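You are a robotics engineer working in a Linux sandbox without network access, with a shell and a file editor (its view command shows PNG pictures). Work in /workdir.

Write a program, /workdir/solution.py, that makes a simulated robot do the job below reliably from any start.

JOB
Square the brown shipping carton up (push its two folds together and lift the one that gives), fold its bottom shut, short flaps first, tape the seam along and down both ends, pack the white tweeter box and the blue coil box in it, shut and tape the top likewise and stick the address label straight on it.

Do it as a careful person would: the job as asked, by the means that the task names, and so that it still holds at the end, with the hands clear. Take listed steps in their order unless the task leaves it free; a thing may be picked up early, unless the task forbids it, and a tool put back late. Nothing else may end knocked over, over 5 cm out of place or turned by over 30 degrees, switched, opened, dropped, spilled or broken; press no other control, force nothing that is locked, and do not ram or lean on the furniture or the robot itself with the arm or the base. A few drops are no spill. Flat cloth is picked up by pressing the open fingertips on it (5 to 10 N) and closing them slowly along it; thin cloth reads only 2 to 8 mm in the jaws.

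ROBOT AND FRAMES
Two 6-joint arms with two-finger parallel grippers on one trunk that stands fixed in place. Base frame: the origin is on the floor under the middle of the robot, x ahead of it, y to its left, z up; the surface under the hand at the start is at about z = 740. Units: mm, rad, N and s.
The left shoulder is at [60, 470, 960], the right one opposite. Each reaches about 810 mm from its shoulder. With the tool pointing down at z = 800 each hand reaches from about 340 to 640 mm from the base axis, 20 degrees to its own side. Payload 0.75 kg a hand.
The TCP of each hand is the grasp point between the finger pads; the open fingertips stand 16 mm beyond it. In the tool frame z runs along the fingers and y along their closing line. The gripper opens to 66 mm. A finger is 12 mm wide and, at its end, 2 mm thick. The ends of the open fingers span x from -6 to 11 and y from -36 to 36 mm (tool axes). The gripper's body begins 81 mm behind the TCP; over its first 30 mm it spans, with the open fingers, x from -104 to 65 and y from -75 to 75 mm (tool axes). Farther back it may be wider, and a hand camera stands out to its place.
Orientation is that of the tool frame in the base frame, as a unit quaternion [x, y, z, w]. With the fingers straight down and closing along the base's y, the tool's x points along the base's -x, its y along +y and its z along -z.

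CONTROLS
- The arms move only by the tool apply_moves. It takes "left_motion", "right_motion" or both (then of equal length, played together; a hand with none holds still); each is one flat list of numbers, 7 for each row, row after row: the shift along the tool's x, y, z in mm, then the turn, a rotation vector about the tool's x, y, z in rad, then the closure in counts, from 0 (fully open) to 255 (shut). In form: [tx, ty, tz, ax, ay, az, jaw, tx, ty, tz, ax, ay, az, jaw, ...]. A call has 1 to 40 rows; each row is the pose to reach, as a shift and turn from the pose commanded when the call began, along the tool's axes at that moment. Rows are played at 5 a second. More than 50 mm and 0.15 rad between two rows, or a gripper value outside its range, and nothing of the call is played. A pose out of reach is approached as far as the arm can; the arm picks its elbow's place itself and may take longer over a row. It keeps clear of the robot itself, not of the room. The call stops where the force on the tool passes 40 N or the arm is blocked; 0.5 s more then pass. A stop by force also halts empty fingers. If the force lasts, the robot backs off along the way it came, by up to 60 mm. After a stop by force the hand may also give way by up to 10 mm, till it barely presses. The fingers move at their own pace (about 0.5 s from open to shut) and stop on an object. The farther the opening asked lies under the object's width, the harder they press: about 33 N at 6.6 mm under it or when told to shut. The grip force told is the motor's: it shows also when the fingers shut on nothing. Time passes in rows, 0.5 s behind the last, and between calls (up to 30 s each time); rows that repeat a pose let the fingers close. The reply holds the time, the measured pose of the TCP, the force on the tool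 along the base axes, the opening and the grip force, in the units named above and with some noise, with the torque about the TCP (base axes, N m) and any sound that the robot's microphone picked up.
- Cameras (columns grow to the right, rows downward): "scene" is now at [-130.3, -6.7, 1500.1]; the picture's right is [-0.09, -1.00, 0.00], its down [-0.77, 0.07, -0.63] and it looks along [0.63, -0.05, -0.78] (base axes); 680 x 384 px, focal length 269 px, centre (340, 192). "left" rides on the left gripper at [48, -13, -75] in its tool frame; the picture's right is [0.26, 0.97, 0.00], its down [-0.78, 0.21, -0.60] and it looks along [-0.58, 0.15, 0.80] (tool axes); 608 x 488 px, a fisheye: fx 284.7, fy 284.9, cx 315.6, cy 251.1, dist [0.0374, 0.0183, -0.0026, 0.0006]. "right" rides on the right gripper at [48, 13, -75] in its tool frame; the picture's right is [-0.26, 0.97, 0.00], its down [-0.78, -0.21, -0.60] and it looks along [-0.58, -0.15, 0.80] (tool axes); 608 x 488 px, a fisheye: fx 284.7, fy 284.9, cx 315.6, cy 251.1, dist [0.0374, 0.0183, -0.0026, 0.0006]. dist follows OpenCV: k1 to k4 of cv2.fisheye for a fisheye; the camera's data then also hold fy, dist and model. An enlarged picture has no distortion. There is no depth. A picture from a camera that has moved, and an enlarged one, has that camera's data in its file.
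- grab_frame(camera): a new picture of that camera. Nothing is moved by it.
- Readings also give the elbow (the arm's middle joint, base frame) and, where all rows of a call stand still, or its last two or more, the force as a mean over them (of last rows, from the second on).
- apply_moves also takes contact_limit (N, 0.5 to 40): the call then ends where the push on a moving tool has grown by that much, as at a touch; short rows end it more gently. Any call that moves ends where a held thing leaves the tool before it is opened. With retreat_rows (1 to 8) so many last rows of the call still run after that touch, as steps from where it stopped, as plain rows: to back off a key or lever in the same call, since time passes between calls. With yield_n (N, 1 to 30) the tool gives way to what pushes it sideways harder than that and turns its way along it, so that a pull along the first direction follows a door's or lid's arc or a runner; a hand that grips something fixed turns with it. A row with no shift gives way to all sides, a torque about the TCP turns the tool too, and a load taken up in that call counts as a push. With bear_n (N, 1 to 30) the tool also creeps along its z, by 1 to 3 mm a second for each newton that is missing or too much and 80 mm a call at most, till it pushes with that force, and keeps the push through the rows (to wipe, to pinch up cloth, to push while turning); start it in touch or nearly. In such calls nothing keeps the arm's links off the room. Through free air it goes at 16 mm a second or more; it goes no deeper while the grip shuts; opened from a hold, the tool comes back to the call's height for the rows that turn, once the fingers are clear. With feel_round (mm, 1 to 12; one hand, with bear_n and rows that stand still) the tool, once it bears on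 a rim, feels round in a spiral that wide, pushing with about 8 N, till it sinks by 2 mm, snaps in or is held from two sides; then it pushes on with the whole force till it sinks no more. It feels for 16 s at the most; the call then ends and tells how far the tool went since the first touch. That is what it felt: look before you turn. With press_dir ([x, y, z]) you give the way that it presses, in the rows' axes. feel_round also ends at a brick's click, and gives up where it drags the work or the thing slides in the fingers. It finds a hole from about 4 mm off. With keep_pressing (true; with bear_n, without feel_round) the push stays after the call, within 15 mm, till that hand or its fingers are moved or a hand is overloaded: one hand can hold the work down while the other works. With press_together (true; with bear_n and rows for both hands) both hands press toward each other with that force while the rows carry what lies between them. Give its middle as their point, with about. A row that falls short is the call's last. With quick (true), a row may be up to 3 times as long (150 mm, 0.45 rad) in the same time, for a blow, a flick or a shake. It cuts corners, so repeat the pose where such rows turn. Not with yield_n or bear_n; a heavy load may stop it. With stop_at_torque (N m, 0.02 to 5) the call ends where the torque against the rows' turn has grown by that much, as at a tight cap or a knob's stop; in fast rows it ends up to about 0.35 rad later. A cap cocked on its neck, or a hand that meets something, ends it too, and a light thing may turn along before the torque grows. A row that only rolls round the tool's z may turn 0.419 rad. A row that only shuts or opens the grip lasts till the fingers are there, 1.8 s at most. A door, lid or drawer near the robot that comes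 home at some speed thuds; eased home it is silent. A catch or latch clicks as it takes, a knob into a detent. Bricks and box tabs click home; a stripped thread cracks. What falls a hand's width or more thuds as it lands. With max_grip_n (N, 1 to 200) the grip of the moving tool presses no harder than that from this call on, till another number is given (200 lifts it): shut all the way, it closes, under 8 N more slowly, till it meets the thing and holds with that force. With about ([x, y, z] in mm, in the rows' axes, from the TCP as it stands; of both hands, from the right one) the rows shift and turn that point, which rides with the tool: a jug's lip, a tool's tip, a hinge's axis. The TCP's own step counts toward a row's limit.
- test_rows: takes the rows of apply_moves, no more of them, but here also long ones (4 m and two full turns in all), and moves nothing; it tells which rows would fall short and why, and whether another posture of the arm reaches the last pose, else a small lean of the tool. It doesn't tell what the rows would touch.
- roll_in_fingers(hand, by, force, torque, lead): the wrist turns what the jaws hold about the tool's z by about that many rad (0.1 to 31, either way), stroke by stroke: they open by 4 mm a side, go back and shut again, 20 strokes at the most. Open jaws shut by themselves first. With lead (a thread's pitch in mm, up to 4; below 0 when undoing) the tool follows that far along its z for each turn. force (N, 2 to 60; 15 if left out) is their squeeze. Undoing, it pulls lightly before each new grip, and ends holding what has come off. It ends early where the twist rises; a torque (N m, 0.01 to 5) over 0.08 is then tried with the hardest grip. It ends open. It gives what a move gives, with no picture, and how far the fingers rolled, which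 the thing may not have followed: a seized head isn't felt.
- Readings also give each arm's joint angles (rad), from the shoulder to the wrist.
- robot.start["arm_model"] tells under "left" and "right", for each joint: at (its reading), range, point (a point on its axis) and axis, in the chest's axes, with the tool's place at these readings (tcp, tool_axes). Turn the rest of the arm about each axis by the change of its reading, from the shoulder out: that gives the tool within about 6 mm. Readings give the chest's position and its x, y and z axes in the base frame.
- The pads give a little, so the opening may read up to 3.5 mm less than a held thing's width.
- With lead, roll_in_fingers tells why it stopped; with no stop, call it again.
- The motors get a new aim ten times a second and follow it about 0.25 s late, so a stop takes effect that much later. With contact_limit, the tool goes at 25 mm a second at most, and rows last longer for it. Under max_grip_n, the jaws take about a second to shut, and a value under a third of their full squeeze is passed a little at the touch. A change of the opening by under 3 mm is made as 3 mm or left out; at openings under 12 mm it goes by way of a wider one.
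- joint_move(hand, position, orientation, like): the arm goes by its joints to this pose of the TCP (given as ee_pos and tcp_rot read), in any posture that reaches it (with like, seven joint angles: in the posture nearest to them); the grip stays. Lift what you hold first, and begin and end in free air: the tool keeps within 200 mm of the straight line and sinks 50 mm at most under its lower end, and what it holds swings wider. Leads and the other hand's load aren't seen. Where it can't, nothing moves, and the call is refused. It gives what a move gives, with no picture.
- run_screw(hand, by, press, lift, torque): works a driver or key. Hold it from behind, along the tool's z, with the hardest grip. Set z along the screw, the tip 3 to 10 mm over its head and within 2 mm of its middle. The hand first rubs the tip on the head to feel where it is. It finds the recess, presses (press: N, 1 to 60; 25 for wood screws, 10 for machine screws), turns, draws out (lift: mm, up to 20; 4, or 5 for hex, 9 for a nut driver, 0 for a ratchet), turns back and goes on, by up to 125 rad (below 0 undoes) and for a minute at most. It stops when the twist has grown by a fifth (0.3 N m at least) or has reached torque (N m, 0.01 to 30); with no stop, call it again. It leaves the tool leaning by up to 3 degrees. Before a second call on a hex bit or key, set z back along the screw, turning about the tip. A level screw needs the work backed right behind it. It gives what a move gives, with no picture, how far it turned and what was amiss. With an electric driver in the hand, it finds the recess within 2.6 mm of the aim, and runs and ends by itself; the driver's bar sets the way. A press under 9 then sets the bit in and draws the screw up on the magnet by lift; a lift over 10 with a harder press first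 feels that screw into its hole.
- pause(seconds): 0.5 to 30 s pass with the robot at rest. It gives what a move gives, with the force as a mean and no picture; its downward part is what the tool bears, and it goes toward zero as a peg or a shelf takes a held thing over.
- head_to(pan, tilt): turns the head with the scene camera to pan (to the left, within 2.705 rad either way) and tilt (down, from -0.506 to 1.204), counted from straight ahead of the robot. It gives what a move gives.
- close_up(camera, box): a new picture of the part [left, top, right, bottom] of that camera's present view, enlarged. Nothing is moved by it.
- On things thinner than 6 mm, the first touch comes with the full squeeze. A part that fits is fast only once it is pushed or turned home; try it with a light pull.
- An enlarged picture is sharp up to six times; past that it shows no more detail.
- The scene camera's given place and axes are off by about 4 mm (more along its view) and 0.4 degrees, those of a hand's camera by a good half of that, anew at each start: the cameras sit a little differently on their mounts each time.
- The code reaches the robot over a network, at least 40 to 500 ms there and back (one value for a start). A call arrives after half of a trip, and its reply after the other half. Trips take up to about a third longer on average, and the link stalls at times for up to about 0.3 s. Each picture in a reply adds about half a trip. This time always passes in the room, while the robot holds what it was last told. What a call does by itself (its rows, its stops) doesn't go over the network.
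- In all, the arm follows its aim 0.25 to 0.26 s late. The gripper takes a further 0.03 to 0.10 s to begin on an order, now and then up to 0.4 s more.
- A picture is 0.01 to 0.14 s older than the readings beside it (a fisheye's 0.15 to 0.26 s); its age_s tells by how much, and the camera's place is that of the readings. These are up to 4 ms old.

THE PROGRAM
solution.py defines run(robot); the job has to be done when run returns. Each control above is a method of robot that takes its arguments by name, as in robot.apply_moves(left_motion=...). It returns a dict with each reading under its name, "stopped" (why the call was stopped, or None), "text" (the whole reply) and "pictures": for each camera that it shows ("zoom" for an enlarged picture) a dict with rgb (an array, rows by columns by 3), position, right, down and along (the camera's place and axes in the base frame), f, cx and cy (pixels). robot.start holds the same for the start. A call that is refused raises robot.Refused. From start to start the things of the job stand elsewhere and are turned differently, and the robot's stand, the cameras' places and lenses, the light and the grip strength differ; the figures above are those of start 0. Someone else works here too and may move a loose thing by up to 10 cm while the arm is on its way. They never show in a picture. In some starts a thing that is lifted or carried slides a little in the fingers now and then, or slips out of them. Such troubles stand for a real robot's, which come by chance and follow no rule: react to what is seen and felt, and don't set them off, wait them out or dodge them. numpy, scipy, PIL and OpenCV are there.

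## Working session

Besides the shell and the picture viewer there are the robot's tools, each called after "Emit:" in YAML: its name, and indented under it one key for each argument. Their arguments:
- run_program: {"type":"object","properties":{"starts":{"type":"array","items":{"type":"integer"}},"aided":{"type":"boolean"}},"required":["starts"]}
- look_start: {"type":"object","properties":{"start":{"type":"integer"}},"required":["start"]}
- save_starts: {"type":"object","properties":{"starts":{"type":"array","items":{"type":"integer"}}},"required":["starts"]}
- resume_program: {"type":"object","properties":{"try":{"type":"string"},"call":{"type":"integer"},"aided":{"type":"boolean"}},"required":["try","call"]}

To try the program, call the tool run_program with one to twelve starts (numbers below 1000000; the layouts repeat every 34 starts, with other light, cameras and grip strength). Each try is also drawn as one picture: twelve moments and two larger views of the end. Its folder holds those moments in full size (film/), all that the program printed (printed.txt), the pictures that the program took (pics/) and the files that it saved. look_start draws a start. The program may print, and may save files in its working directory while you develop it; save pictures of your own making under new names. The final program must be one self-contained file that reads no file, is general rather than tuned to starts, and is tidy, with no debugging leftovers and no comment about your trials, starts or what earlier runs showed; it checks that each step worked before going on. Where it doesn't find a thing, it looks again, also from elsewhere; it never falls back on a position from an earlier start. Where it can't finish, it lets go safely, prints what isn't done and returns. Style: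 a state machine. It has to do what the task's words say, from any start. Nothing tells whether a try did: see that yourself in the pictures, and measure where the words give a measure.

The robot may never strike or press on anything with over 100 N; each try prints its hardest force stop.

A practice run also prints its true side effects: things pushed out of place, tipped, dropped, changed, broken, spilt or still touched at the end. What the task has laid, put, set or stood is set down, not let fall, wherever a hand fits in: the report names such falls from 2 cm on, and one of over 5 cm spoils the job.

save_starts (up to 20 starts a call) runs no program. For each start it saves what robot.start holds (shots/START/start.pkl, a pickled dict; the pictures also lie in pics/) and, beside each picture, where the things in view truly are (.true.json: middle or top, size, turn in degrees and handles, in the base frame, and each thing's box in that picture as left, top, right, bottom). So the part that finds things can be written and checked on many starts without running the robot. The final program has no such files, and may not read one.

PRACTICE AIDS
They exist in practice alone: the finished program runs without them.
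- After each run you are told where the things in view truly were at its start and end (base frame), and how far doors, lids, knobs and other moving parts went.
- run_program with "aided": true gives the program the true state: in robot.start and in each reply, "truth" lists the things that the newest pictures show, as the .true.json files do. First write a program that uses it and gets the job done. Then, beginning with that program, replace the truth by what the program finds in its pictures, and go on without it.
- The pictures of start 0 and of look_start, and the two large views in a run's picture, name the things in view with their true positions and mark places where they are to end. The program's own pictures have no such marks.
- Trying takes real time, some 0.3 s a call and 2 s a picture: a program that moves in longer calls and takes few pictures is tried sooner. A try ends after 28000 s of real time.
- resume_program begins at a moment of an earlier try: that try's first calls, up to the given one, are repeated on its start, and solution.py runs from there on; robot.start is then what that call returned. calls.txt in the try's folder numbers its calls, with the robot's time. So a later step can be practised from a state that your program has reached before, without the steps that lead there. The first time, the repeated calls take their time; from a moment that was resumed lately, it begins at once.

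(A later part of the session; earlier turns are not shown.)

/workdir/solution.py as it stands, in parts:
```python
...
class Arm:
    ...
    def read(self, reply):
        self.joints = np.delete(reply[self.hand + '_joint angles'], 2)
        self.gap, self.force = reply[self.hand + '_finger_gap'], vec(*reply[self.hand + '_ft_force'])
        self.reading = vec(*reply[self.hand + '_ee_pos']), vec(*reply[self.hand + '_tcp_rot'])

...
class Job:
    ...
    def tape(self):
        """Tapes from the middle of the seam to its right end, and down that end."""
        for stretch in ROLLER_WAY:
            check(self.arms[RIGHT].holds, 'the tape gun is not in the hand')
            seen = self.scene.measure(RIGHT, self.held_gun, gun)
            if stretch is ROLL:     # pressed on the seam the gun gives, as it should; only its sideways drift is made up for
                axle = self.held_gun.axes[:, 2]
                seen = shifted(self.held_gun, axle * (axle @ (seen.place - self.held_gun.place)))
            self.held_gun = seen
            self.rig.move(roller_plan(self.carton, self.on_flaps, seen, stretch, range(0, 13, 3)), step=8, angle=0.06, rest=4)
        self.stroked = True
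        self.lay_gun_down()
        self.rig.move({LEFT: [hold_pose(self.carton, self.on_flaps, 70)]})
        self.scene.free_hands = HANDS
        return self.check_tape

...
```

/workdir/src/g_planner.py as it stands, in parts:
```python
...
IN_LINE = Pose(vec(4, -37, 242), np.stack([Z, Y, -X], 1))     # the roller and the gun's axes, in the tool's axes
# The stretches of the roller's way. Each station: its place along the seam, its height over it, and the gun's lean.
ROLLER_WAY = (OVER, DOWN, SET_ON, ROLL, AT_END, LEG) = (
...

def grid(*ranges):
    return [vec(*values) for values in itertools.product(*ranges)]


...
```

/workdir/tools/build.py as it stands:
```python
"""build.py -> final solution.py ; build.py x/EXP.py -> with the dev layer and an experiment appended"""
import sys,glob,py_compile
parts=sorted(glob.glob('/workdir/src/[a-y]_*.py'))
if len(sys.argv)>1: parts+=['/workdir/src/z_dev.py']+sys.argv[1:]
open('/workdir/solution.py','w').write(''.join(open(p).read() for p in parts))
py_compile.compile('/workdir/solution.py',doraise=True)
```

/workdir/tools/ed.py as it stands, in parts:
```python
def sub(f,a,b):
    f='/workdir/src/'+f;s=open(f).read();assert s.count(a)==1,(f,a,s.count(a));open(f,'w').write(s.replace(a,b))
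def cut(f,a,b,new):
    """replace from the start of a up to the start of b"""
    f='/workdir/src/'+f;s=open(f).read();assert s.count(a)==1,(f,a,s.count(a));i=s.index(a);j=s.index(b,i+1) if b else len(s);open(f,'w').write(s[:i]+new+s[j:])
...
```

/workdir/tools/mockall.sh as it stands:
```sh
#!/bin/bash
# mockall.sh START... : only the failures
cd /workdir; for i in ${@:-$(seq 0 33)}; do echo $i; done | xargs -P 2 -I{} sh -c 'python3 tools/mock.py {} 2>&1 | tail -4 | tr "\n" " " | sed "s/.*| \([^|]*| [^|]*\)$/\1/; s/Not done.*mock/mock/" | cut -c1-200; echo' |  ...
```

```bash
cd /workdir; python3 tools/build.py; python3 - <<'E'
import re,ast,collections
s=open('solution.py').read()
t=ast.parse(s)
names=collections.Counter(re.findall(r'[A-Za-z_][A-Za-z_0-9]*',re.sub(r'""".*?"""|#.*','',s,flags=re.S*0)))
defs=set()
for n in ast.walk(t):
    if isinstance(n,(ast.FunctionDef,ast.ClassDef)): defs.add(n.name)
    if isinstance(n,ast.Name) and isinstance(n.ctx,ast.Store): defs.add(n.id)
    if isinstance(n,ast.Attribute) and isinstance(n.ctx,ast.Store): defs.add(n.attr)
    if isinstance(n,ast.arg): defs.add(n.arg)
    if isinstance(n,ast.alias): defs.add((n.asname or n.name).split('.')[-1])
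print('once:',[d for d in defs if names[d]<2])
L=s.split('\n');print(len(L),'lines; >130:',sum(len(l)>130 for l in L),'>140:',sum(len(l)>140 for l in L),'max',max(map(len,L)))
E
python3 -m pyflakes solution.py 2>&1 | head; cat src/f_plans.py
```

```text
once: ['__call__', 'DOWN', 'AT_END', 'OVER', 'SET_ON', 'LEG']
2221 lines; >130: 19 >140: 3 max 142
python3.13: No module named pyflakes


# ---------------------------------------------------------------- plans
# A plan gives each hand its poses, the first of them in free air. A carton's u points to the right.

def part(plan, first, last=None):
    return {hand: poses[first:last] for hand, poses in plan.items()}


def offset(plan, shifts):
    return {hand: [shifted(pose, shifts.get(hand, 0)) for pose in poses] for hand, poses in plan.items()}


def drawn_back(pose):
    return shifted(pose, Z * 20 - pose.axes[:, 2] * 40)


def rim_plan(start, goal, tilt, roll):
    """The left hand takes the tray by its left rim and slides it to the goal."""
    side = 90 * round((90 - start[2]) / 90)

    def grip(values, up, gap):
        out = heading(values[2] + side) * (TRAY[side % 180 // 90] / 2 + (1 if values is start else -4))
        return put(at(values, TABLE + up) + out, tool(values[2] + side + 180, tilt, roll), gap)

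    return {LEFT: [grip(start, 90, 27), grip(start, 25, 27), grip(start, 12, 27), grip(goal, 12, 0), grip(goal, 90, 17)]}


def drag_plan(hand, start, goal, point, toward, tilt, roll):
    """Shut fingertips press on a point of the flat carton and slide it; they go on a little for what they trail."""
    path = [Frame(start + (goal - start) * share)(*point) for share in np.linspace(0, 1, 7)]
    path.append(path[-1] + (path[-1] - path[-2]) * 9 / max(norm(path[-1] - path[-2]), 2))
    stations = [(path[0], 90), (path[0], 22), *((place, 12) for place in path), (path[-1], 90)]
    return {hand: [put(place + Z * up, tool(toward, tilt, roll), 0) for place, up in stations]}


def opened(flat, shear):
    """The values of the lying tube that the flat carton opens into."""
    return vec(*Frame(flat)(-75)[:2], flat[2], shear)


def fold_pad(frame, along, up):
    """The open right hand, with the edge of its outer pad at this point of the lying carton's midline."""
    return put(frame(along, 0, up), turn(frame.v, 14) @ tool(frame.yaw + 90), OPEN, vec(0, -33, 16))


def on_arc(frame, shear, push, up=0.0):
    """The pad at the rising fold, pushing toward the other one."""
    return fold_pad(frame, LENGTH / 2 + 2 + WIDTH * cos(shear) - push, 3 + WIDTH * sin(shear) + up)


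def on_wall(frame, shear, up=0.0, tilt=-8):
    """The edge of the inner pad on the lying tube's upper wall."""
    return put(frame(LENGTH / 2 + 2 + WIDTH * cos(shear) - OPEN, 0, 7 + WIDTH * sin(shear) + up),
               turn(frame.v, tilt) @ tool(frame.yaw + 90), OPEN, vec(0, 33, 16))


def square_plan(lying, swing, tilt):
    """The left fingertips come down behind the left fold, and the right pad beside the right one, to raise it."""
    frame, shear = Frame(lying), lying[3]
    axes, slide = flush(frame.yaw + swing, tilt, frame.u), np.clip(frame.yaw + 63, -20, 20) / 2
    return {LEFT: [put(frame(-LENGTH / 2 - back, slide, up), axes, 0) for back, up in ((25, 90), (9, 9), (7, 0), (7, 0))],
            RIGHT: [on_arc(frame, shear, -8, 87), on_arc(frame, shear, -8, 6), on_arc(frame, 60, 5), on_wall(frame, 135)]}


def raise_plan(lying, goal, on_flaps, swing, tilt):
    """The right hand takes the lying tube by its upper long flap, turns that end up, and stands it at the goal."""
    start, end = Frame(lying), Frame(goal)

    def pinch(across, up, gap):
        return put(start(WIDTH * cos(lying[3]) / 2, across, WIDTH + 3 + up), tool(start.yaw + 90, tilt, -90) @ turn(Y, swing), gap)

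    def hang(up, lean):
        return put(end(0, WIDTH / 2, wall_middle(on_flaps) - TABLE + 88 + up), tool(end.yaw + 90, lean, -90) @ turn(Y, swing), 0)

    held, high = pinch(-92, 22, 0), hang(75 if on_flaps else 110, -8)
    lifted = shifted(held, Z * (high.place[2] - held.place[2]) * 0.75)
    return {RIGHT: [pinch(-135, 70, OPEN), pinch(-143, 0, OPEN), pinch(-88, 0, OPEN), held,
                    between(lifted, high, 0.3), high, hang(40, -5), hang(0, -5), hang(90, 0)]}


def short_flap_plan(carton, on_flaps, tilt):
    """Each hand's inner finger folds a short flap in; then the fingers close over flap and wall to crease it."""
    frame, hinge = Frame(carton), wall_middle(on_flaps) - TABLE + SHORT_HINGE
    stations = [(-25, 120, OPEN), (-16, 56, OPEN)]
    stations += [(54 * sin(a) - 2 * cos(a), 54 * cos(a) + 2 * sin(a), OPEN) for a in (*range(0, 121, 15), 130)]
    stations += [(26, -36, 30), (16, -36, 20), (42, -30, OPEN), (50, 10, OPEN), (45, 110, OPEN)]
    plan = {}
    for hand, side, lean in ((LEFT, -1, tilt), (RIGHT, 1, 12)):
        axes = turn(frame.u, 12) @ tool(frame.yaw + 90 + 90 * side, lean, 90 * side)
        inner = -np.sign(axes[:, 1] @ frame.u) * side
        plan[hand] = [put(frame(side * (LENGTH / 2 - inward), 15, hinge + up), axes, gap, TIP + Y * inner * gap / 2)
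                      for inward, up, gap in stations]
    return plan


def hold_pose(carton, on_flaps, up, along=-78.0, across=0.0, gap=60):
    """The left hand over the long flaps."""
    frame = Frame(carton)
    return put(frame(along, across, wall_middle(on_flaps) - TABLE + LONG_HINGE + up), tool(frame.yaw, 40, 180), gap)


def long_flap_plan(carton, on_flaps):
    """The left hand folds the near long flap and the right hand the far one, opposite each other."""
    frame, hinge = Frame(carton), wall_middle(on_flaps) - TABLE + LONG_HINGE
    stations = [(118, 115), (118, 58), (84, 58), (62, 56), (42, 50), (28, 34), (22, 15), (24, 0)]
    return {LEFT: [hold_pose(carton, on_flaps, up, -48, -min(across, 106), 0) for across, up in stations],
            RIGHT: [put(frame(-62, across, hinge + up), tool(frame.yaw + 180, 30, 180), 0) for across, up in stations]}


def carry_plan(start, goal, up, lean, swing, roll):
    """Both hands' shut tips squeeze the standing carton and slide it from start to goal. The tools lean off their
    walls, and swing by so much at most toward an easy azimuth."""
    side = 90 * round((-72 - (start[2] + goal[2]) / 2) / 90)
    stations = [(start, 195, 24), (start, up, 14)]
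    stations += [(start + (goal - start) * gone, up, 0) for gone in np.linspace(0, 1, 7)]
    stations += [(goal, up, 16), (goal, 195, 24)]
    plan = {LEFT: [], RIGHT: []}
    for values, height, gap in stations:
        for hand, inward, easy in ((LEFT, values[2] + side, -75), (RIGHT, values[2] + side + 180, 120)):
            point = at(values, TABLE + height) - heading(inward) * ((WIDTH if side % 180 else LENGTH) / 2 + CARD + gap)
            swung = np.clip(wrap(easy - inward), -swing, swing)
            axes = flush(inward + swung, np.degrees(np.arcsin(sin(lean) / cos(swung))), heading(inward))
            plan[hand].append(put(point, axes @ turn(Z, roll), 0))
    return plan


def tip_plan(carton, lying, lean, first, roll):
    """Both hands squeeze the short walls near the robot, and lay the carton over on its far wall. The tools turn
    along about its length, from the angle `first`. Its foot is brought back in the air, as it would jam on the table."""
    start, end = Frame(carton), Frame(lying)
    top = wall_middle(True) - TABLE

    def pair(angle, gap, up):
        share = min(angle / 66, 1)
        foot = start(0, WIDTH / 2 + 1) * (1 - share) + end(0, -top) * share
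        frame = Frame([*foot[:2], start.yaw + (end.yaw - start.yaw) * share])
        across, height = -132 * cos(angle) + (top + 3) * sin(angle), 132 * sin(angle) + (top + 3) * cos(angle)
        return {hand: put(frame(side * (LENGTH / 2 + CARD + gap), across, height + up),
                          turn(frame.u, first - min(angle, 60)) @ tool(frame.yaw + 90 + 90 * side, lean, roll), 0)
                for hand, side in ((LEFT, -1), (RIGHT, 1))}

    poses = [pair(0, 24, 70), pair(0, 14, 0), pair(0, 0, 0), *(pair(a, 0, 9) for a in (5, 15, 30, 45, 60)),
             pair(70, 0, 6), pair(80, 0, 4), pair(87, 2, 2), pair(87, 18, 4), pair(87, 24, 60)]
    return {hand: [both[hand] for both in poses] for hand in HANDS}


def gun_plan(values, roll=0, draw=None):
    """The right hand takes the gun by its handle and raises it, drawing its roller along the table, till it hangs in line."""
    frame, draw = Frame(values), draw or np.clip(norm(values[:2] - SHOULDER[RIGHT][:2]) - 280, 30, 170)
    arc = [Pose(frame(245 - 245 * cos(rise) + 28 * sin(rise) - draw * min(rise / 40, 1), 0, 245 * sin(rise) + 28 * cos(rise)),
                tool(frame.yaw, tilt, roll), 0) for rise, tilt in ((0, 0), (15, 0), (30, 5), (40, 20), (48, 41), (62, 28), (76, 13))]
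    return {RIGHT: [shifted(arc[0], Z * 90, OPEN), shifted(arc[0], 0, OPEN), *arc[1:], shifted(arc[-1], Z * 40),
                    Pose(vec(430, -560, 1130), tool(frame.yaw, 10, roll), 0)]}


def shove_plan(start, goal, lean, along, tilt, roll):
    """The right hand takes the lying gun by its handle and slides it to the goal."""
    stations = [(0, 90, 46), (0, 0, 46), *((gone, 0, 0) for gone in (0.25, 0.5, 0.75, 1)), (1, 0, 46), (1, 90, 46)]
    frames = [(Frame(start + (goal - start) * gone), up, gap) for gone, up, gap in stations]
    return {RIGHT: [Pose(frame(along, 0, 28 + up), turn(frame.u, lean) @ tool(frame.yaw, tilt, roll), gap)
                    for frame, up, gap in frames]}


def topple_plan(edge, way, swing, tilt):
    """The shut right fingertips tip the upright gun over this edge; they rise along its side as they push."""
    arc = [(88 * sin(angle) - 50 * cos(angle), 88 * cos(angle) + 65 * sin(angle)) for angle in (0, 15, 30, 45)]
    return {RIGHT: [put(edge + way * along + Z * up, tool(azimuth(way) + swing, tilt), 0)
                    for along, up in ((-80, 200), (-80, 80), *arc, (15, 200))]}


def roller_plan(carton, on_flaps, held, stations, easings=(0,)):
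    """The right hand with the gun; each station: the roller's place along the seam and over the top, the gun's lean.
    The lean is eased where the wrist has no room for it."""
    frame, top = Frame(carton), wall_middle(on_flaps) - TABLE + LONG_HINGE + 1.5

    def pose(along, up, lean):
        x = -Z * cos(lean) - frame.u * sin(lean)
        return put(frame(along, 0, top + up), np.stack([x, np.cross(frame.v, x), frame.v], 1) @ held.axes.T, 0, held.place)

    return {RIGHT: [best((pose(along, up, lean - less) for less in easings), functools.partial(room, RIGHT), 2.5)[1]
                    for along, up, lean in stations]}


def pack_plan(name, values, carton, floor, tilt, side):
    """The right hand takes a box across its width, and sets it down in the middle of the carton."""
    frame, grip = Frame(carton), BOXES[name][2] - 20
    take, leave = tool(values[2] + side, tilt), tool(frame.yaw + 90, tilt)
    over = wall_middle(False) + LONG_HINGE + FLAP + grip + 32
    away = at(values, TABLE) - frame.middle
    beside = frame.middle + unit(away) * min(norm(away), 220)
    return {RIGHT: [*(put(at(values, TRAY_FLOOR + grip + up), take, gap) for up, gap in ((75, OPEN), (0, OPEN), (60, 0))),
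                    put(at(beside, over), take, 0),
                    *(put(at(frame(0, 20), z), leave, 0) for z in (over, floor + grip + 20, floor + grip - 3))]}


def peel_plan(values, swing, roll, tilt):
    """The left hand pinches the label's free end and lifts it off the feeder."""
    frame = Frame(values)
    stations = [(-20, 90, 30), (-24, 12, 30), (0, 0, 30), (0, 0, 0), (-5, 20, 0), (-10, 60, 0), (-30, 140, 0)]
    return {LEFT: [put(frame(along - 43, 0, FEEDER_TOP - TABLE + up), tool(frame.yaw + swing, tilt, roll), gap)
                   for along, up, gap in stations]}


def pinched(swing, roll):
    """The label's middle and axes in the tool's axes, as that pinch takes it."""
    axes = turn(Y, -swing * roll / 90) @ np.stack([Z, X, Y], 1)
    return Pose(TIP + axes[:, 0] * 43, axes)


def label_spot(carton):
    return vec(*Frame(carton)(0, -22)[:2], carton[2])


def lay_plan(spot, held, roll, tilt):
    """The left hand lays the label down straight, from its far end on, lets go and draws back."""
    frame, top = Frame(spot), wall_middle(False) - TABLE + LONG_HINGE + 2
    axes = tool(frame.yaw, tilt, roll) @ turn(Y, np.degrees(np.arctan(held.axes[2, 1] / held.axes[0, 1])))
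    stations = [(-15, 100, 0), (-15, 75, 0), (-27, 50, 0), (-37, 30, 0), (-41, 15, 0), (-43, 7, 0),
                (-43, 9, 10), (-52, 10, 10), (-65, 12, 10), (-80, 25, 10), (-90, 70, 10)]
    pinched = TIP + X * (held.place - held.axes[:, 0] * 43)[0]
    return {LEFT: [put(frame(along, 0, top + up), axes, gap, pinched) for along, up, gap in stations]}


def view_pose(carton, on_flaps):
    """The right hand's camera looks along the carton's top, and at its right end."""
    frame = Frame(carton)
    return put(frame(215, 0, wall_middle(on_flaps) - TABLE + LONG_HINGE + 75), tool(frame.yaw + 180, 5), OPEN)


def dab_pose(spot, along, up):
    """The half open right fingertips over the label."""
    frame = Frame(spot)
    return put(frame(along, 0, wall_middle(False) - TABLE + LONG_HINGE + 2 + up), tool(frame.yaw + 180, 25, 180), 46)
```

```bash
cd /workdir/tools; python3 - <<'E'
from ed import *
cut(G,"# The stretches of the roller's way.","\n\ndef grid",'''# The roller's way, in stretches. Each station: its place along the seam, its height over it, and the gun's lean.
ALONG_SEAM = [(20, -3, 22), (124, -3, 22), (132, 25, 45), (145, 0, 80)]
ROLLER_WAY = ([(80, 60, 35), (-20, 45, 25)], [(-20, 30, 22)], [(-20, -3, 22), (8, -3, 22)], ALONG_SEAM, [(138, -13, 80)],
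              [(105, -13, 80), (105, -32, 80), (105, 25, 80), (150, 25, 62), (235, 10, 35)])
''')
sub(J,"if stretch is ROLL:     # pressed on the seam the gun gives, as it should; only its sideways drift is made up for\n",
 "if stretch is ALONG_SEAM:       # pressed down, the gun gives, as it should; only its sideways drift is made up for\n")
sub(P,'''    """The right hand with the gun; each station: the roller's place along the seam and over the top, the gun's lean.
    The lean is eased where the wrist has no room for it."""''','''    """The right hand takes the gun's roller through the stations; the lean is eased where the wrist has no room for it."""''')
E
cd ..; sed -n 1,14p src/g_planner.py; python3 tools/build.py x/b.py && tools/mockall.sh 1 2; python3 tools/build.py; head -30 solution.py
```

```text
# ---------------------------------------------------------------- choosing spots and postures

IN_LINE = Pose(vec(4, -37, 242), np.stack([Z, Y, -X], 1))     # the roller and the gun's axes, in the tool's axes
# The roller's way, in stretches. Each station: its place along the seam, its height over it, and the gun's lean.
ALONG_SEAM = [(20, -3, 22), (124, -3, 22), (132, 25, 45), (145, 0, 80)]
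ROLLER_WAY = ([(80, 60, 35), (-20, 45, 25)], [(-20, 30, 22)], [(-20, -3, 22), (8, -3, 22)], ALONG_SEAM, [(138, -13, 80)],
              [(105, -13, 80), (105, -32, 80), (105, 25, 80), (150, 25, 62), (235, 10, 35)])


def grid(*ranges):
    return [vec(*values) for values in itertools.product(*ranges)]

ok2(373) ok1(383) 
"""Square, fold, tape, pack, shut and label a shipping carton with two arms.

The job is a state machine (class Job, at the end of the file). Things are found by fitting simple solid
models to the pictures; the same fit calibrates the arms and the cameras. Lengths are in mm, and angles
are in degrees except for joint angles and rotation vectors.
"""
import collections
import contextlib
import functools
import itertools
import re
from collections import namedtuple

import cv2
import numpy as np
from scipy.ndimage import map_coordinates
from scipy.spatial.transform import Rotation

# ---------------------------------------------------------------- geometry

X, Y, Z = np.eye(3)
LEFT, RIGHT = HANDS = 'left', 'right'
TABLE = 740.0


class Trouble(Exception):
    """A step did not go as planned."""


def check(condition, complaint):
```

Emit:
run_program:
  starts: [268,269,270,271,272,273,274,275,276,277,278,279]
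  aided: false

```text
start 268: the program ran to its end; ended at 1950 s after 901 calls; force stops 0; side effects: none; picture: runs/138_start268/film.png
truly, at the start (base frame, mm): brown shipping carton middle [412.0, -318.0, 742.0], turned -91.0 degrees; white tweeter box middle [298.0, -47.0, 769.0], turned -25.0 degrees; brown shipping carton inside top [368.0, -317.0, 818.0], turned -91.0 degrees; blue coil box middle [380.0, -82.0, 765.0], turned -21.0 degrees; address label middle [517.0, -3.0, 815.0], turned -99.0 degrees; orange parts tray middle [339.0, -65.0, 746.0], turned -23.0 degrees; brown shipping carton back bottom flap middle [320.0, -466.0, 751.0], turned to 0.0 degrees (shut 90.0, open 0.0); brown shipping carton back wall middle [409.0, -468.0, 751.0], turned to 178.0 degrees (shut 90.0, open 0.0); brown shipping carton front bottom flap middle [324.0, -316.0, 742.0], turned to 0.0 degrees (shut 90.0, open 0.0); brown shipping carton left bottom flap middle [328.0, -281.0, 748.0], turned to 0.0 degrees (shut 90.0, open 0.0); brown shipping carton left wall middle [413.0, -283.0, 748.0], turned to 2.0 degrees (shut 90.0, open 0.0); label feeder middle [543.0, -8.0, 777.0], turned -99.0 degrees; brown shipping carton back top flap middle [498.0, -470.0, 751.0], turned to 0.0 degrees (shut 90.0, open 0.0); brown shipping carton front top flap middle [501.0, -320.0, 742.0], turned to 0.0 degrees (shut 90.0, open 0.0); brown shipping carton left top flap middle [498.0, -285.0, 748.0], turned to 0.0 degrees (shut 90.0, open 0.0); red tape gun middle [479.0, -676.0, 769.0], turned 3.0 degrees
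truly, at the end (base frame, mm): brown shipping carton middle [399.0, -281.0, 792.0], turned -111.0 degrees; address label middle [306.0, -248.0, 845.0], turned 158.0 degrees; red tape gun middle [485.0, -678.0, 769.0], turned 2.0 degrees; orange parts tray middle [344.0, -64.0, 746.0], turned -20.0 degrees; lid middle [-130.0, -730.0, 973.0], turned 90.0 degrees
truly, parts that move: brown shipping carton back bottom flap turns from 90 (shut) to 0 (open) degrees: 0 at the start, -30.9 to 90.3 on the way, 90 at the end; brown shipping carton back wall turns from 90 (shut) to 0 (open) degrees: 178 at the start, 45 to 178 on the way, 90.7 at the end; brown shipping carton front bottom flap turns from 90 (shut) to 0 (open) degrees: 0 at the start, 0 to 90.4 on the way, 90 at the end; brown shipping carton left bottom flap turns from 90 (shut) to 0 (open) degrees: 0 at the start, 0 to 163.7 on the way, 89.7 at the end; brown shipping carton left wall turns from 90 (shut) to 0 (open) degrees: 2 at the start, 2 to 135 on the way, 89.3 at the end; brown shipping carton back top flap turns from 90 (shut) to 0 (open) degrees: 0 at the start, -31.1 to 90.3 on the way, 90.3 at the end; brown shipping carton front top flap turns from 90 (shut) to 0 (open) degrees: 0 at the start, -2.1 to 90.3 on the way, 90.2 at the end; brown shipping carton left top flap turns from 90 (shut) to 0 (open) degrees: 0 at the start, 0 to 159 on the way, 90 at the end
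take_gun: the right hand has lost what it held
The job is done.

start 269: the program ran to its end; ended at 1840 s after 845 calls; force stops 0; side effects: none; picture: runs/138_start269/film.png
truly, at the start (base frame, mm): white tweeter box middle [393.0, 12.0, 769.0], turned -98.0 degrees; brown shipping carton inside top [453.0, -310.0, 818.0], turned -76.0 degrees; blue coil box middle [384.0, -78.0, 765.0], turned -94.0 degrees; address label middle [530.0, -18.0, 815.0], turned -98.0 degrees; orange parts tray middle [388.0, -33.0, 746.0], turned -96.0 degrees; brown shipping carton back bottom flap middle [446.0, -466.0, 751.0], turned to 0.0 degrees (shut 90.0, open 0.0); label feeder middle [556.0, -21.0, 777.0], turned -98.0 degrees; brown shipping carton front bottom flap middle [410.0, -321.0, 742.0], turned to 0.0 degrees (shut 90.0, open 0.0); brown shipping carton left bottom flap middle [406.0, -286.0, 748.0], turned to 0.0 degrees (shut 90.0, open 0.0); brown shipping carton back wall middle [533.0, -445.0, 751.0], turned to 178.0 degrees (shut 90.0, open 0.0); brown shipping carton left wall middle [488.0, -265.0, 748.0], turned to 2.0 degrees (shut 90.0, open 0.0); brown shipping carton back top flap middle [619.0, -424.0, 751.0], turned to 0.0 degrees (shut 90.0, open 0.0); brown shipping carton front top flap middle [583.0, -278.0, 742.0], turned to 0.0 degrees (shut 90.0, open 0.0); brown shipping carton left top flap middle [571.0, -245.0, 748.0], turned to 0.0 degrees (shut 90.0, open 0.0); red tape gun middle [470.0, -708.0, 769.0], turned 15.0 degrees
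truly, at the end (base frame, mm): brown shipping carton middle [427.0, -246.0, 792.0], turned -98.0 degrees; address label middle [327.0, -232.0, 845.0], turned 172.0 degrees; red tape gun middle [470.0, -706.0, 769.0], turned 15.0 degrees; lid middle [-80.0, -780.0, 973.0], turned 90.0 degrees; orange parts tray middle [388.0, -31.0, 746.0], turned -98.0 degrees; spray can middle [-80.0, -780.0, 889.0], turned 90.0 degrees
truly, parts that move: brown shipping carton back bottom flap turns from 90 (shut) to 0 (open) degrees: 0 at the start, -30.3 to 90.3 on the way, 90 at the end; brown shipping carton front bottom flap turns from 90 (shut) to 0 (open) degrees: 0 at the start, 0 to 90.3 on the way, 90 at the end; brown shipping carton left bottom flap turns from 90 (shut) to 0 (open) degrees: 0 at the start, 0 to 160.6 on the way, 89.7 at the end; brown shipping carton back wall turns from 90 (shut) to 0 (open) degrees: 178 at the start, 45 to 178 on the way, 90.6 at the end; brown shipping carton left wall turns from 90 (shut) to 0 (open) degrees: 2 at the start, 2 to 135 on the way, 89.4 at the end; brown shipping carton back top flap turns from 90 (shut) to 0 (open) degrees: 0 at the start, -31.5 to 90.3 on the way, 90.3 at the end; brown shipping carton front top flap turns from 90 (shut) to 0 (open) degrees: 0 at the start, -3.2 to 90.3 on the way, 90.1 at the end; brown shipping carton left top flap turns from 90 (shut) to 0 (open) degrees: 0 at the start, 0 to 156.4 on the way, 90 at the end
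The job is done.

start 270: the program ran to its end; ended at 2038 s after 943 calls; force stops 0; side effects: none; picture: runs/138_start270/film.png
truly, at the start (base frame, mm): brown shipping carton middle [411.0, -246.0, 742.0], turned -82.0 degrees; white tweeter box middle [403.0, 23.0, 769.0], turned 178.0 degrees; brown shipping carton inside top [367.0, -252.0, 818.0], turned -82.0 degrees; blue coil box middle [313.0, 23.0, 765.0], turned -178.0 degrees; address label middle [515.0, -22.0, 815.0], turned -104.0 degrees; orange parts tray middle [358.0, 23.0, 746.0], turned 180.0 degrees; brown shipping carton back bottom flap middle [344.0, -407.0, 751.0], turned to 0.0 degrees (shut 90.0, open 0.0); label feeder middle [541.0, -29.0, 777.0], turned -104.0 degrees; brown shipping carton front bottom flap middle [323.0, -258.0, 742.0], turned to 0.0 degrees (shut 90.0, open 0.0); brown shipping carton left bottom flap middle [322.0, -223.0, 748.0], turned to 0.0 degrees (shut 90.0, open 0.0); brown shipping carton back wall middle [432.0, -394.0, 751.0], turned to 178.0 degrees (shut 90.0, open 0.0); brown shipping carton left wall middle [406.0, -211.0, 748.0], turned to 2.0 degrees (shut 90.0, open 0.0); brown shipping carton back top flap middle [520.0, -382.0, 751.0], turned to 0.0 degrees (shut 90.0, open 0.0); brown shipping carton front top flap middle [499.0, -234.0, 742.0], turned to 0.0 degrees (shut 90.0, open 0.0); brown shipping carton left top flap middle [490.0, -199.0, 748.0], turned to 0.0 degrees (shut 90.0, open 0.0); red tape gun middle [409.0, -647.0, 769.0], turned -2.0 degrees
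truly, at the end (base frame, mm): brown shipping carton middle [422.0, -190.0, 792.0], turned -93.0 degrees; address label middle [322.0, -185.0, 845.0], turned 176.0 degrees; red tape gun middle [412.0, -644.0, 769.0], turned -2.0 degrees; orange parts tray middle [361.0, 22.0, 746.0], turned -179.0 degrees; brown shipping carton left wall middle [352.0, -74.0, 792.0], turned to 89.8 degrees (shut 90.0, open 0.0); brown shipping carton left top flap middle [349.0, -112.0, 839.0], turned to 90.0 degrees (shut 90.0, open 0.0); lid middle [-130.0, -730.0, 973.0], turned 90.0 degrees
truly, parts that move: brown shipping carton back bottom flap turns from 90 (shut) to 0 (open) degrees: 0 at the start, -31.3 to 90.3 on the way, 90 at the end; brown shipping carton front bottom flap turns from 90 (shut) to 0 (open) degrees: 0 at the start, 0 to 90.3 on the way, 90 at the end; brown shipping carton left bottom flap turns from 90 (shut) to 0 (open) degrees: 0 at the start, 0 to 154.1 on the way, 89.7 at the end; brown shipping carton back wall turns from 90 (shut) to 0 (open) degrees: 178 at the start, 45 to 178 on the way, 90.2 at the end; brown shipping carton left wall turns from 90 (shut) to 0 (open) degrees: 2 at the start, 2 to 135 on the way, 89.8 at the end; brown shipping carton back top flap turns from 90 (shut) to 0 (open) degrees: 0 at the start, -31.4 to 90.3 on the way, 90.3 at the end; brown shipping carton front top flap turns from 90 (shut) to 0 (open) degrees: 0 at the start, -2.8 to 90.3 on the way, 90.2 at the end; brown shipping carton left top flap turns from 90 (shut) to 0 (open) degrees: 0 at the start, 0 to 156.8 on the way, 90 at the end
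tape: the right hand has lost what it held
pack: the right hand is held up on its way
pack: the right hand is held up on its way
The job is done.

start 271: the program ran to its end; ended at 2187 s after 871 calls; force stops 0; side effects: none; picture: runs/138_start271/film.png
truly, at the start (base frame, mm): white tweeter box middle [402.0, 69.0, 769.0], turned 178.0 degrees; brown shipping carton inside top [418.0, -305.0, 818.0], turned -92.0 degrees; blue coil box middle [312.0, 69.0, 765.0], turned -178.0 degrees; address label middle [507.0, -16.0, 815.0], turned -91.0 degrees; orange parts tray middle [357.0, 69.0, 746.0], turned -180.0 degrees; label feeder middle [533.0, -16.0, 777.0], turned -91.0 degrees; brown shipping carton back bottom flap middle [369.0, -454.0, 751.0], turned to 0.0 degrees (shut 90.0, open 0.0); brown shipping carton left bottom flap middle [379.0, -269.0, 748.0], turned to 0.0 degrees (shut 90.0, open 0.0); brown shipping carton back wall middle [458.0, -457.0, 751.0], turned to 178.0 degrees (shut 90.0, open 0.0); brown shipping carton front bottom flap middle [374.0, -304.0, 742.0], turned to 0.0 degrees (shut 90.0, open 0.0); brown shipping carton left wall middle [464.0, -272.0, 748.0], turned to 2.0 degrees (shut 90.0, open 0.0); brown shipping carton back top flap middle [547.0, -459.0, 751.0], turned to 0.0 degrees (shut 90.0, open 0.0); brown shipping carton front top flap middle [552.0, -310.0, 742.0], turned to 0.0 degrees (shut 90.0, open 0.0); brown shipping carton left top flap middle [549.0, -274.0, 748.0], turned to 0.0 degrees (shut 90.0, open 0.0); red tape gun middle [430.0, -702.0, 769.0], turned 5.0 degrees
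truly, at the end (base frame, mm): brown shipping carton middle [397.0, -193.0, 792.0], turned -90.0 degrees; address label middle [295.0, -198.0, 845.0], turned 179.0 degrees; red tape gun middle [427.0, -701.0, 769.0], turned 6.0 degrees; orange parts tray middle [347.0, 69.0, 746.0], turned -179.0 degrees; brown shipping carton left wall middle [320.0, -83.0, 792.0], turned to 87.9 degrees (shut 90.0, open 0.0); brown shipping carton left top flap middle [322.0, -122.0, 839.0], turned to 90.0 degrees (shut 90.0, open 0.0); lid middle [-130.0, -730.0, 973.0], turned 90.0 degrees
truly, parts that move: brown shipping carton back bottom flap turns from 90 (shut) to 0 (open) degrees: 0 at the start, -28.1 to 90.3 on the way, 90 at the end; brown shipping carton left bottom flap turns from 90 (shut) to 0 (open) degrees: 0 at the start, 0 to 160.5 on the way, 89.7 at the end; brown shipping carton back wall turns from 90 (shut) to 0 (open) degrees: 178 at the start, 45 to 178 on the way, 92.1 at the end; brown shipping carton front bottom flap turns from 90 (shut) to 0 (open) degrees: 0 at the start, 0 to 90.3 on the way, 90 at the end; brown shipping carton left wall turns from 90 (shut) to 0 (open) degrees: 2 at the start, 2 to 135 on the way, 87.9 at the end; brown shipping carton back top flap turns from 90 (shut) to 0 (open) degrees: 0 at the start, -28.4 to 90.3 on the way, 90.3 at the end; brown shipping carton front top flap turns from 90 (shut) to 0 (open) degrees: 0 at the start, -2.7 to 90.3 on the way, 90.1 at the end; brown shipping carton left top flap turns from 90 (shut) to 0 (open) degrees: 0 at the start, 0 to 154.8 on the way, 90 at the end
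The job is done.

start 272: the program ran to its end; ended at 2097 s after 870 calls; force stops 0; side effects: none; picture: runs/138_start272/film.png
truly, at the start (base frame, mm): brown shipping carton middle [392.0, -290.0, 742.0], turned -74.0 degrees; white tweeter box middle [376.0, -77.0, 769.0], turned 86.0 degrees; brown shipping carton inside top [350.0, -303.0, 818.0], turned -74.0 degrees; blue coil box middle [380.0, 13.0, 765.0], turned 90.0 degrees; address label middle [518.0, 11.0, 815.0], turned -98.0 degrees; brown shipping carton back bottom flap middle [348.0, -459.0, 751.0], turned to 0.0 degrees (shut 90.0, open 0.0); brown shipping carton front bottom flap middle [307.0, -315.0, 742.0], turned to 0.0 degrees (shut 90.0, open 0.0); brown shipping carton left bottom flap middle [301.0, -280.0, 748.0], turned to 0.0 degrees (shut 90.0, open 0.0); brown shipping carton back wall middle [434.0, -434.0, 751.0], turned to 178.0 degrees (shut 90.0, open 0.0); orange parts tray middle [378.0, -32.0, 746.0], turned 88.0 degrees; brown shipping carton left wall middle [383.0, -257.0, 748.0], turned to 2.0 degrees (shut 90.0, open 0.0); brown shipping carton back top flap middle [519.0, -410.0, 751.0], turned to 0.0 degrees (shut 90.0, open 0.0); brown shipping carton front top flap middle [478.0, -266.0, 742.0], turned to 0.0 degrees (shut 90.0, open 0.0); brown shipping carton left top flap middle [464.0, -233.0, 748.0], turned to 0.0 degrees (shut 90.0, open 0.0); label feeder middle [544.0, 8.0, 777.0], turned -98.0 degrees; red tape gun middle [435.0, -660.0, 769.0], turned 0.0 degrees
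truly, at the end (base frame, mm): brown shipping carton middle [438.0, -245.0, 792.0], turned -94.0 degrees; address label middle [335.0, -233.0, 845.0], turned 175.0 degrees; red tape gun middle [432.0, -656.0, 769.0], turned 0.0 degrees; orange parts tray middle [374.0, -30.0, 746.0], turned 85.0 degrees; lid middle [-130.0, -730.0, 973.0], turned 90.0 degrees
truly, parts that move: brown shipping carton back bottom flap turns from 90 (shut) to 0 (open) degrees: 0 at the start, -31.1 to 90.3 on the way, 90 at the end; brown shipping carton front bottom flap turns from 90 (shut) to 0 (open) degrees: 0 at the start, 0 to 90.4 on the way, 90 at the end; brown shipping carton left bottom flap turns from 90 (shut) to 0 (open) degrees: 0 at the start, 0 to 155.3 on the way, 89.7 at the end; brown shipping carton back wall turns from 90 (shut) to 0 (open) degrees: 178 at the start, 45 to 178 on the way, 89.7 at the end; brown shipping carton left wall turns from 90 (shut) to 0 (open) degrees: 2 at the start, 2 to 135 on the way, 90.3 at the end; brown shipping carton back top flap turns from 90 (shut) to 0 (open) degrees: 0 at the start, -31.3 to 90.3 on the way, 90.3 at the end; brown shipping carton front top flap turns from 90 (shut) to 0 (open) degrees: 0 at the start, -1.5 to 90.4 on the way, 90.1 at the end; brown shipping carton left top flap turns from 90 (shut) to 0 (open) degrees: 0 at the start, 0 to 155.8 on the way, 90 at the end
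The job is done.

start 273: the program ran to its end; ended at 1947 s after 874 calls; force stops 0; side effects: none; picture: runs/138_start273/film.png
truly, at the start (base frame, mm): brown shipping carton middle [382.0, -320.0, 742.0], turned 16.0 degrees; white tweeter box middle [317.0, 2.0, 769.0], turned -77.0 degrees; brown shipping carton inside top [394.0, -363.0, 818.0], turned 16.0 degrees; blue coil box middle [341.0, -84.0, 765.0], turned -73.0 degrees; address label middle [487.0, 66.0, 815.0], turned -92.0 degrees; orange parts tray middle [329.0, -41.0, 746.0], turned -75.0 degrees; brown shipping carton left top flap middle [325.0, -248.0, 748.0], turned to 0.0 degrees (shut 90.0, open 0.0); brown shipping carton front top flap middle [357.0, -234.0, 742.0], turned to 0.0 degrees (shut 90.0, open 0.0); label feeder middle [513.0, 65.0, 777.0], turned -92.0 degrees; brown shipping carton back top flap middle [502.0, -193.0, 751.0], turned to 0.0 degrees (shut 90.0, open 0.0); brown shipping carton left bottom flap middle [371.0, -411.0, 748.0], turned to 0.0 degrees (shut 90.0, open 0.0); brown shipping carton left wall middle [348.0, -329.0, 748.0], turned to 2.0 degrees (shut 90.0, open 0.0); brown shipping carton front bottom flap middle [406.0, -405.0, 742.0], turned to 0.0 degrees (shut 90.0, open 0.0); brown shipping carton back wall middle [526.0, -279.0, 751.0], turned to 178.0 degrees (shut 90.0, open 0.0); brown shipping carton back bottom flap middle [550.0, -364.0, 751.0], turned to 0.0 degrees (shut 90.0, open 0.0); red tape gun middle [479.0, -657.0, 769.0], turned 0.0 degrees
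truly, at the end (base frame, mm): brown shipping carton middle [449.0, -240.0, 792.0], turned -83.0 degrees; address label middle [348.0, -255.0, 845.0], turned -173.0 degrees; red tape gun middle [479.0, -657.0, 769.0], turned -1.0 degrees; orange parts tray middle [327.0, -40.0, 746.0], turned -76.0 degrees; label feeder middle [513.0, 65.0, 777.0], turned -92.0 degrees; lid middle [-130.0, -730.0, 973.0], turned 90.0 degrees
truly, parts that move: brown shipping carton left top flap turns from 90 (shut) to 0 (open) degrees: 0 at the start, 0 to 154.2 on the way, 90 at the end; brown shipping carton front top flap turns from 90 (shut) to 0 (open) degrees: 0 at the start, -1.4 to 90.3 on the way, 90.1 at the end; brown shipping carton back top flap turns from 90 (shut) to 0 (open) degrees: 0 at the start, -30.6 to 90.3 on the way, 90.3 at the end; brown shipping carton left bottom flap turns from 90 (shut) to 0 (open) degrees: 0 at the start, 0 to 159.7 on the way, 89.7 at the end; brown shipping carton left wall turns from 90 (shut) to 0 (open) degrees: 2 at the start, 2 to 135 on the way, 89.3 at the end; brown shipping carton front bottom flap turns from 90 (shut) to 0 (open) degrees: 0 at the start, 0 to 90.3 on the way, 90 at the end; brown shipping carton back wall turns from 90 (shut) to 0 (open) degrees: 178 at the start, 45 to 178 on the way, 90.7 at the end; brown shipping carton back bottom flap turns from 90 (shut) to 0 (open) degrees: 0 at the start, -29.4 to 90.3 on the way, 90 at the end
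The job is done.

start 274: the program ran to its end; ended at 1954 s after 920 calls; force stops 0; side effects: none; picture: runs/138_start274/film.png
truly, at the start (base frame, mm): brown shipping carton middle [478.0, -288.0, 742.0], turned -83.0 degrees; white tweeter box middle [444.0, 1.0, 769.0], turned 75.0 degrees; brown shipping carton inside top [434.0, -293.0, 818.0], turned -83.0 degrees; blue coil box middle [465.0, 89.0, 765.0], turned 79.0 degrees; address label middle [606.0, -27.0, 815.0], turned -103.0 degrees; orange parts tray middle [454.0, 45.0, 746.0], turned 77.0 degrees; brown shipping carton back bottom flap middle [409.0, -448.0, 751.0], turned to 0.0 degrees (shut 90.0, open 0.0); brown shipping carton front bottom flap middle [390.0, -299.0, 742.0], turned to 0.0 degrees (shut 90.0, open 0.0); brown shipping carton back wall middle [497.0, -437.0, 751.0], turned to 178.0 degrees (shut 90.0, open 0.0); brown shipping carton left bottom flap middle [390.0, -264.0, 748.0], turned to 0.0 degrees (shut 90.0, open 0.0); brown shipping carton left wall middle [474.0, -253.0, 748.0], turned to 2.0 degrees (shut 90.0, open 0.0); brown shipping carton back top flap middle [585.0, -426.0, 751.0], turned to 0.0 degrees (shut 90.0, open 0.0); brown shipping carton front top flap middle [567.0, -277.0, 742.0], turned to 0.0 degrees (shut 90.0, open 0.0); brown shipping carton left top flap middle [558.0, -242.0, 748.0], turned to 0.0 degrees (shut 90.0, open 0.0); label feeder middle [632.0, -32.0, 777.0], turned -103.0 degrees; red tape gun middle [518.0, -627.0, 769.0], turned -11.0 degrees
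truly, at the end (base frame, mm): brown shipping carton middle [449.0, -161.0, 792.0], turned -81.0 degrees; address label middle [346.0, -179.0, 845.0], turned -170.0 degrees; lid middle [-30.0, -730.0, 973.0], turned 90.0 degrees; spray can middle [-30.0, -730.0, 889.0], turned 90.0 degrees; brown shipping carton left wall middle [357.0, -63.0, 792.0], turned to 89.1 degrees (shut 90.0, open 0.0); red tape gun middle [520.0, -628.0, 769.0], turned -11.0 degrees; brown shipping carton left top flap middle [363.0, -101.0, 839.0], turned to 89.8 degrees (shut 90.0, open 0.0); orange parts tray middle [455.0, 47.0, 746.0], turned 78.0 degrees; glue bottle middle [-30.0, -930.0, 887.0], turned -180.0 degrees
truly, parts that move: brown shipping carton back bottom flap turns from 90 (shut) to 0 (open) degrees: 0 at the start, -30 to 90.3 on the way, 90 at the end; brown shipping carton front bottom flap turns from 90 (shut) to 0 (open) degrees: 0 at the start, -0.6 to 90.3 on the way, 90 at the end; brown shipping carton back wall turns from 90 (shut) to 0 (open) degrees: 178 at the start, 45 to 178 on the way, 90.9 at the end; brown shipping carton left bottom flap turns from 90 (shut) to 0 (open) degrees: 0 at the start, 0 to 156.3 on the way, 89.7 at the end; brown shipping carton left wall turns from 90 (shut) to 0 (open) degrees: 2 at the start, 2 to 135 on the way, 89.1 at the end; brown shipping carton back top flap turns from 90 (shut) to 0 (open) degrees: 0 at the start, -30.5 to 90.3 on the way, 90.1 at the end; brown shipping carton front top flap turns from 90 (shut) to 0 (open) degrees: 0 at the start, -2.6 to 90.3 on the way, 90 at the end; brown shipping carton left top flap turns from 90 (shut) to 0 (open) degrees: 0 at the start, -1.8 to 155.9 on the way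, 89.8 at the end
The job is done.

start 275: the program ran to its end; ended at 1853 s after 866 calls; force stops 0; side effects: none; picture: runs/138_start275/film.png
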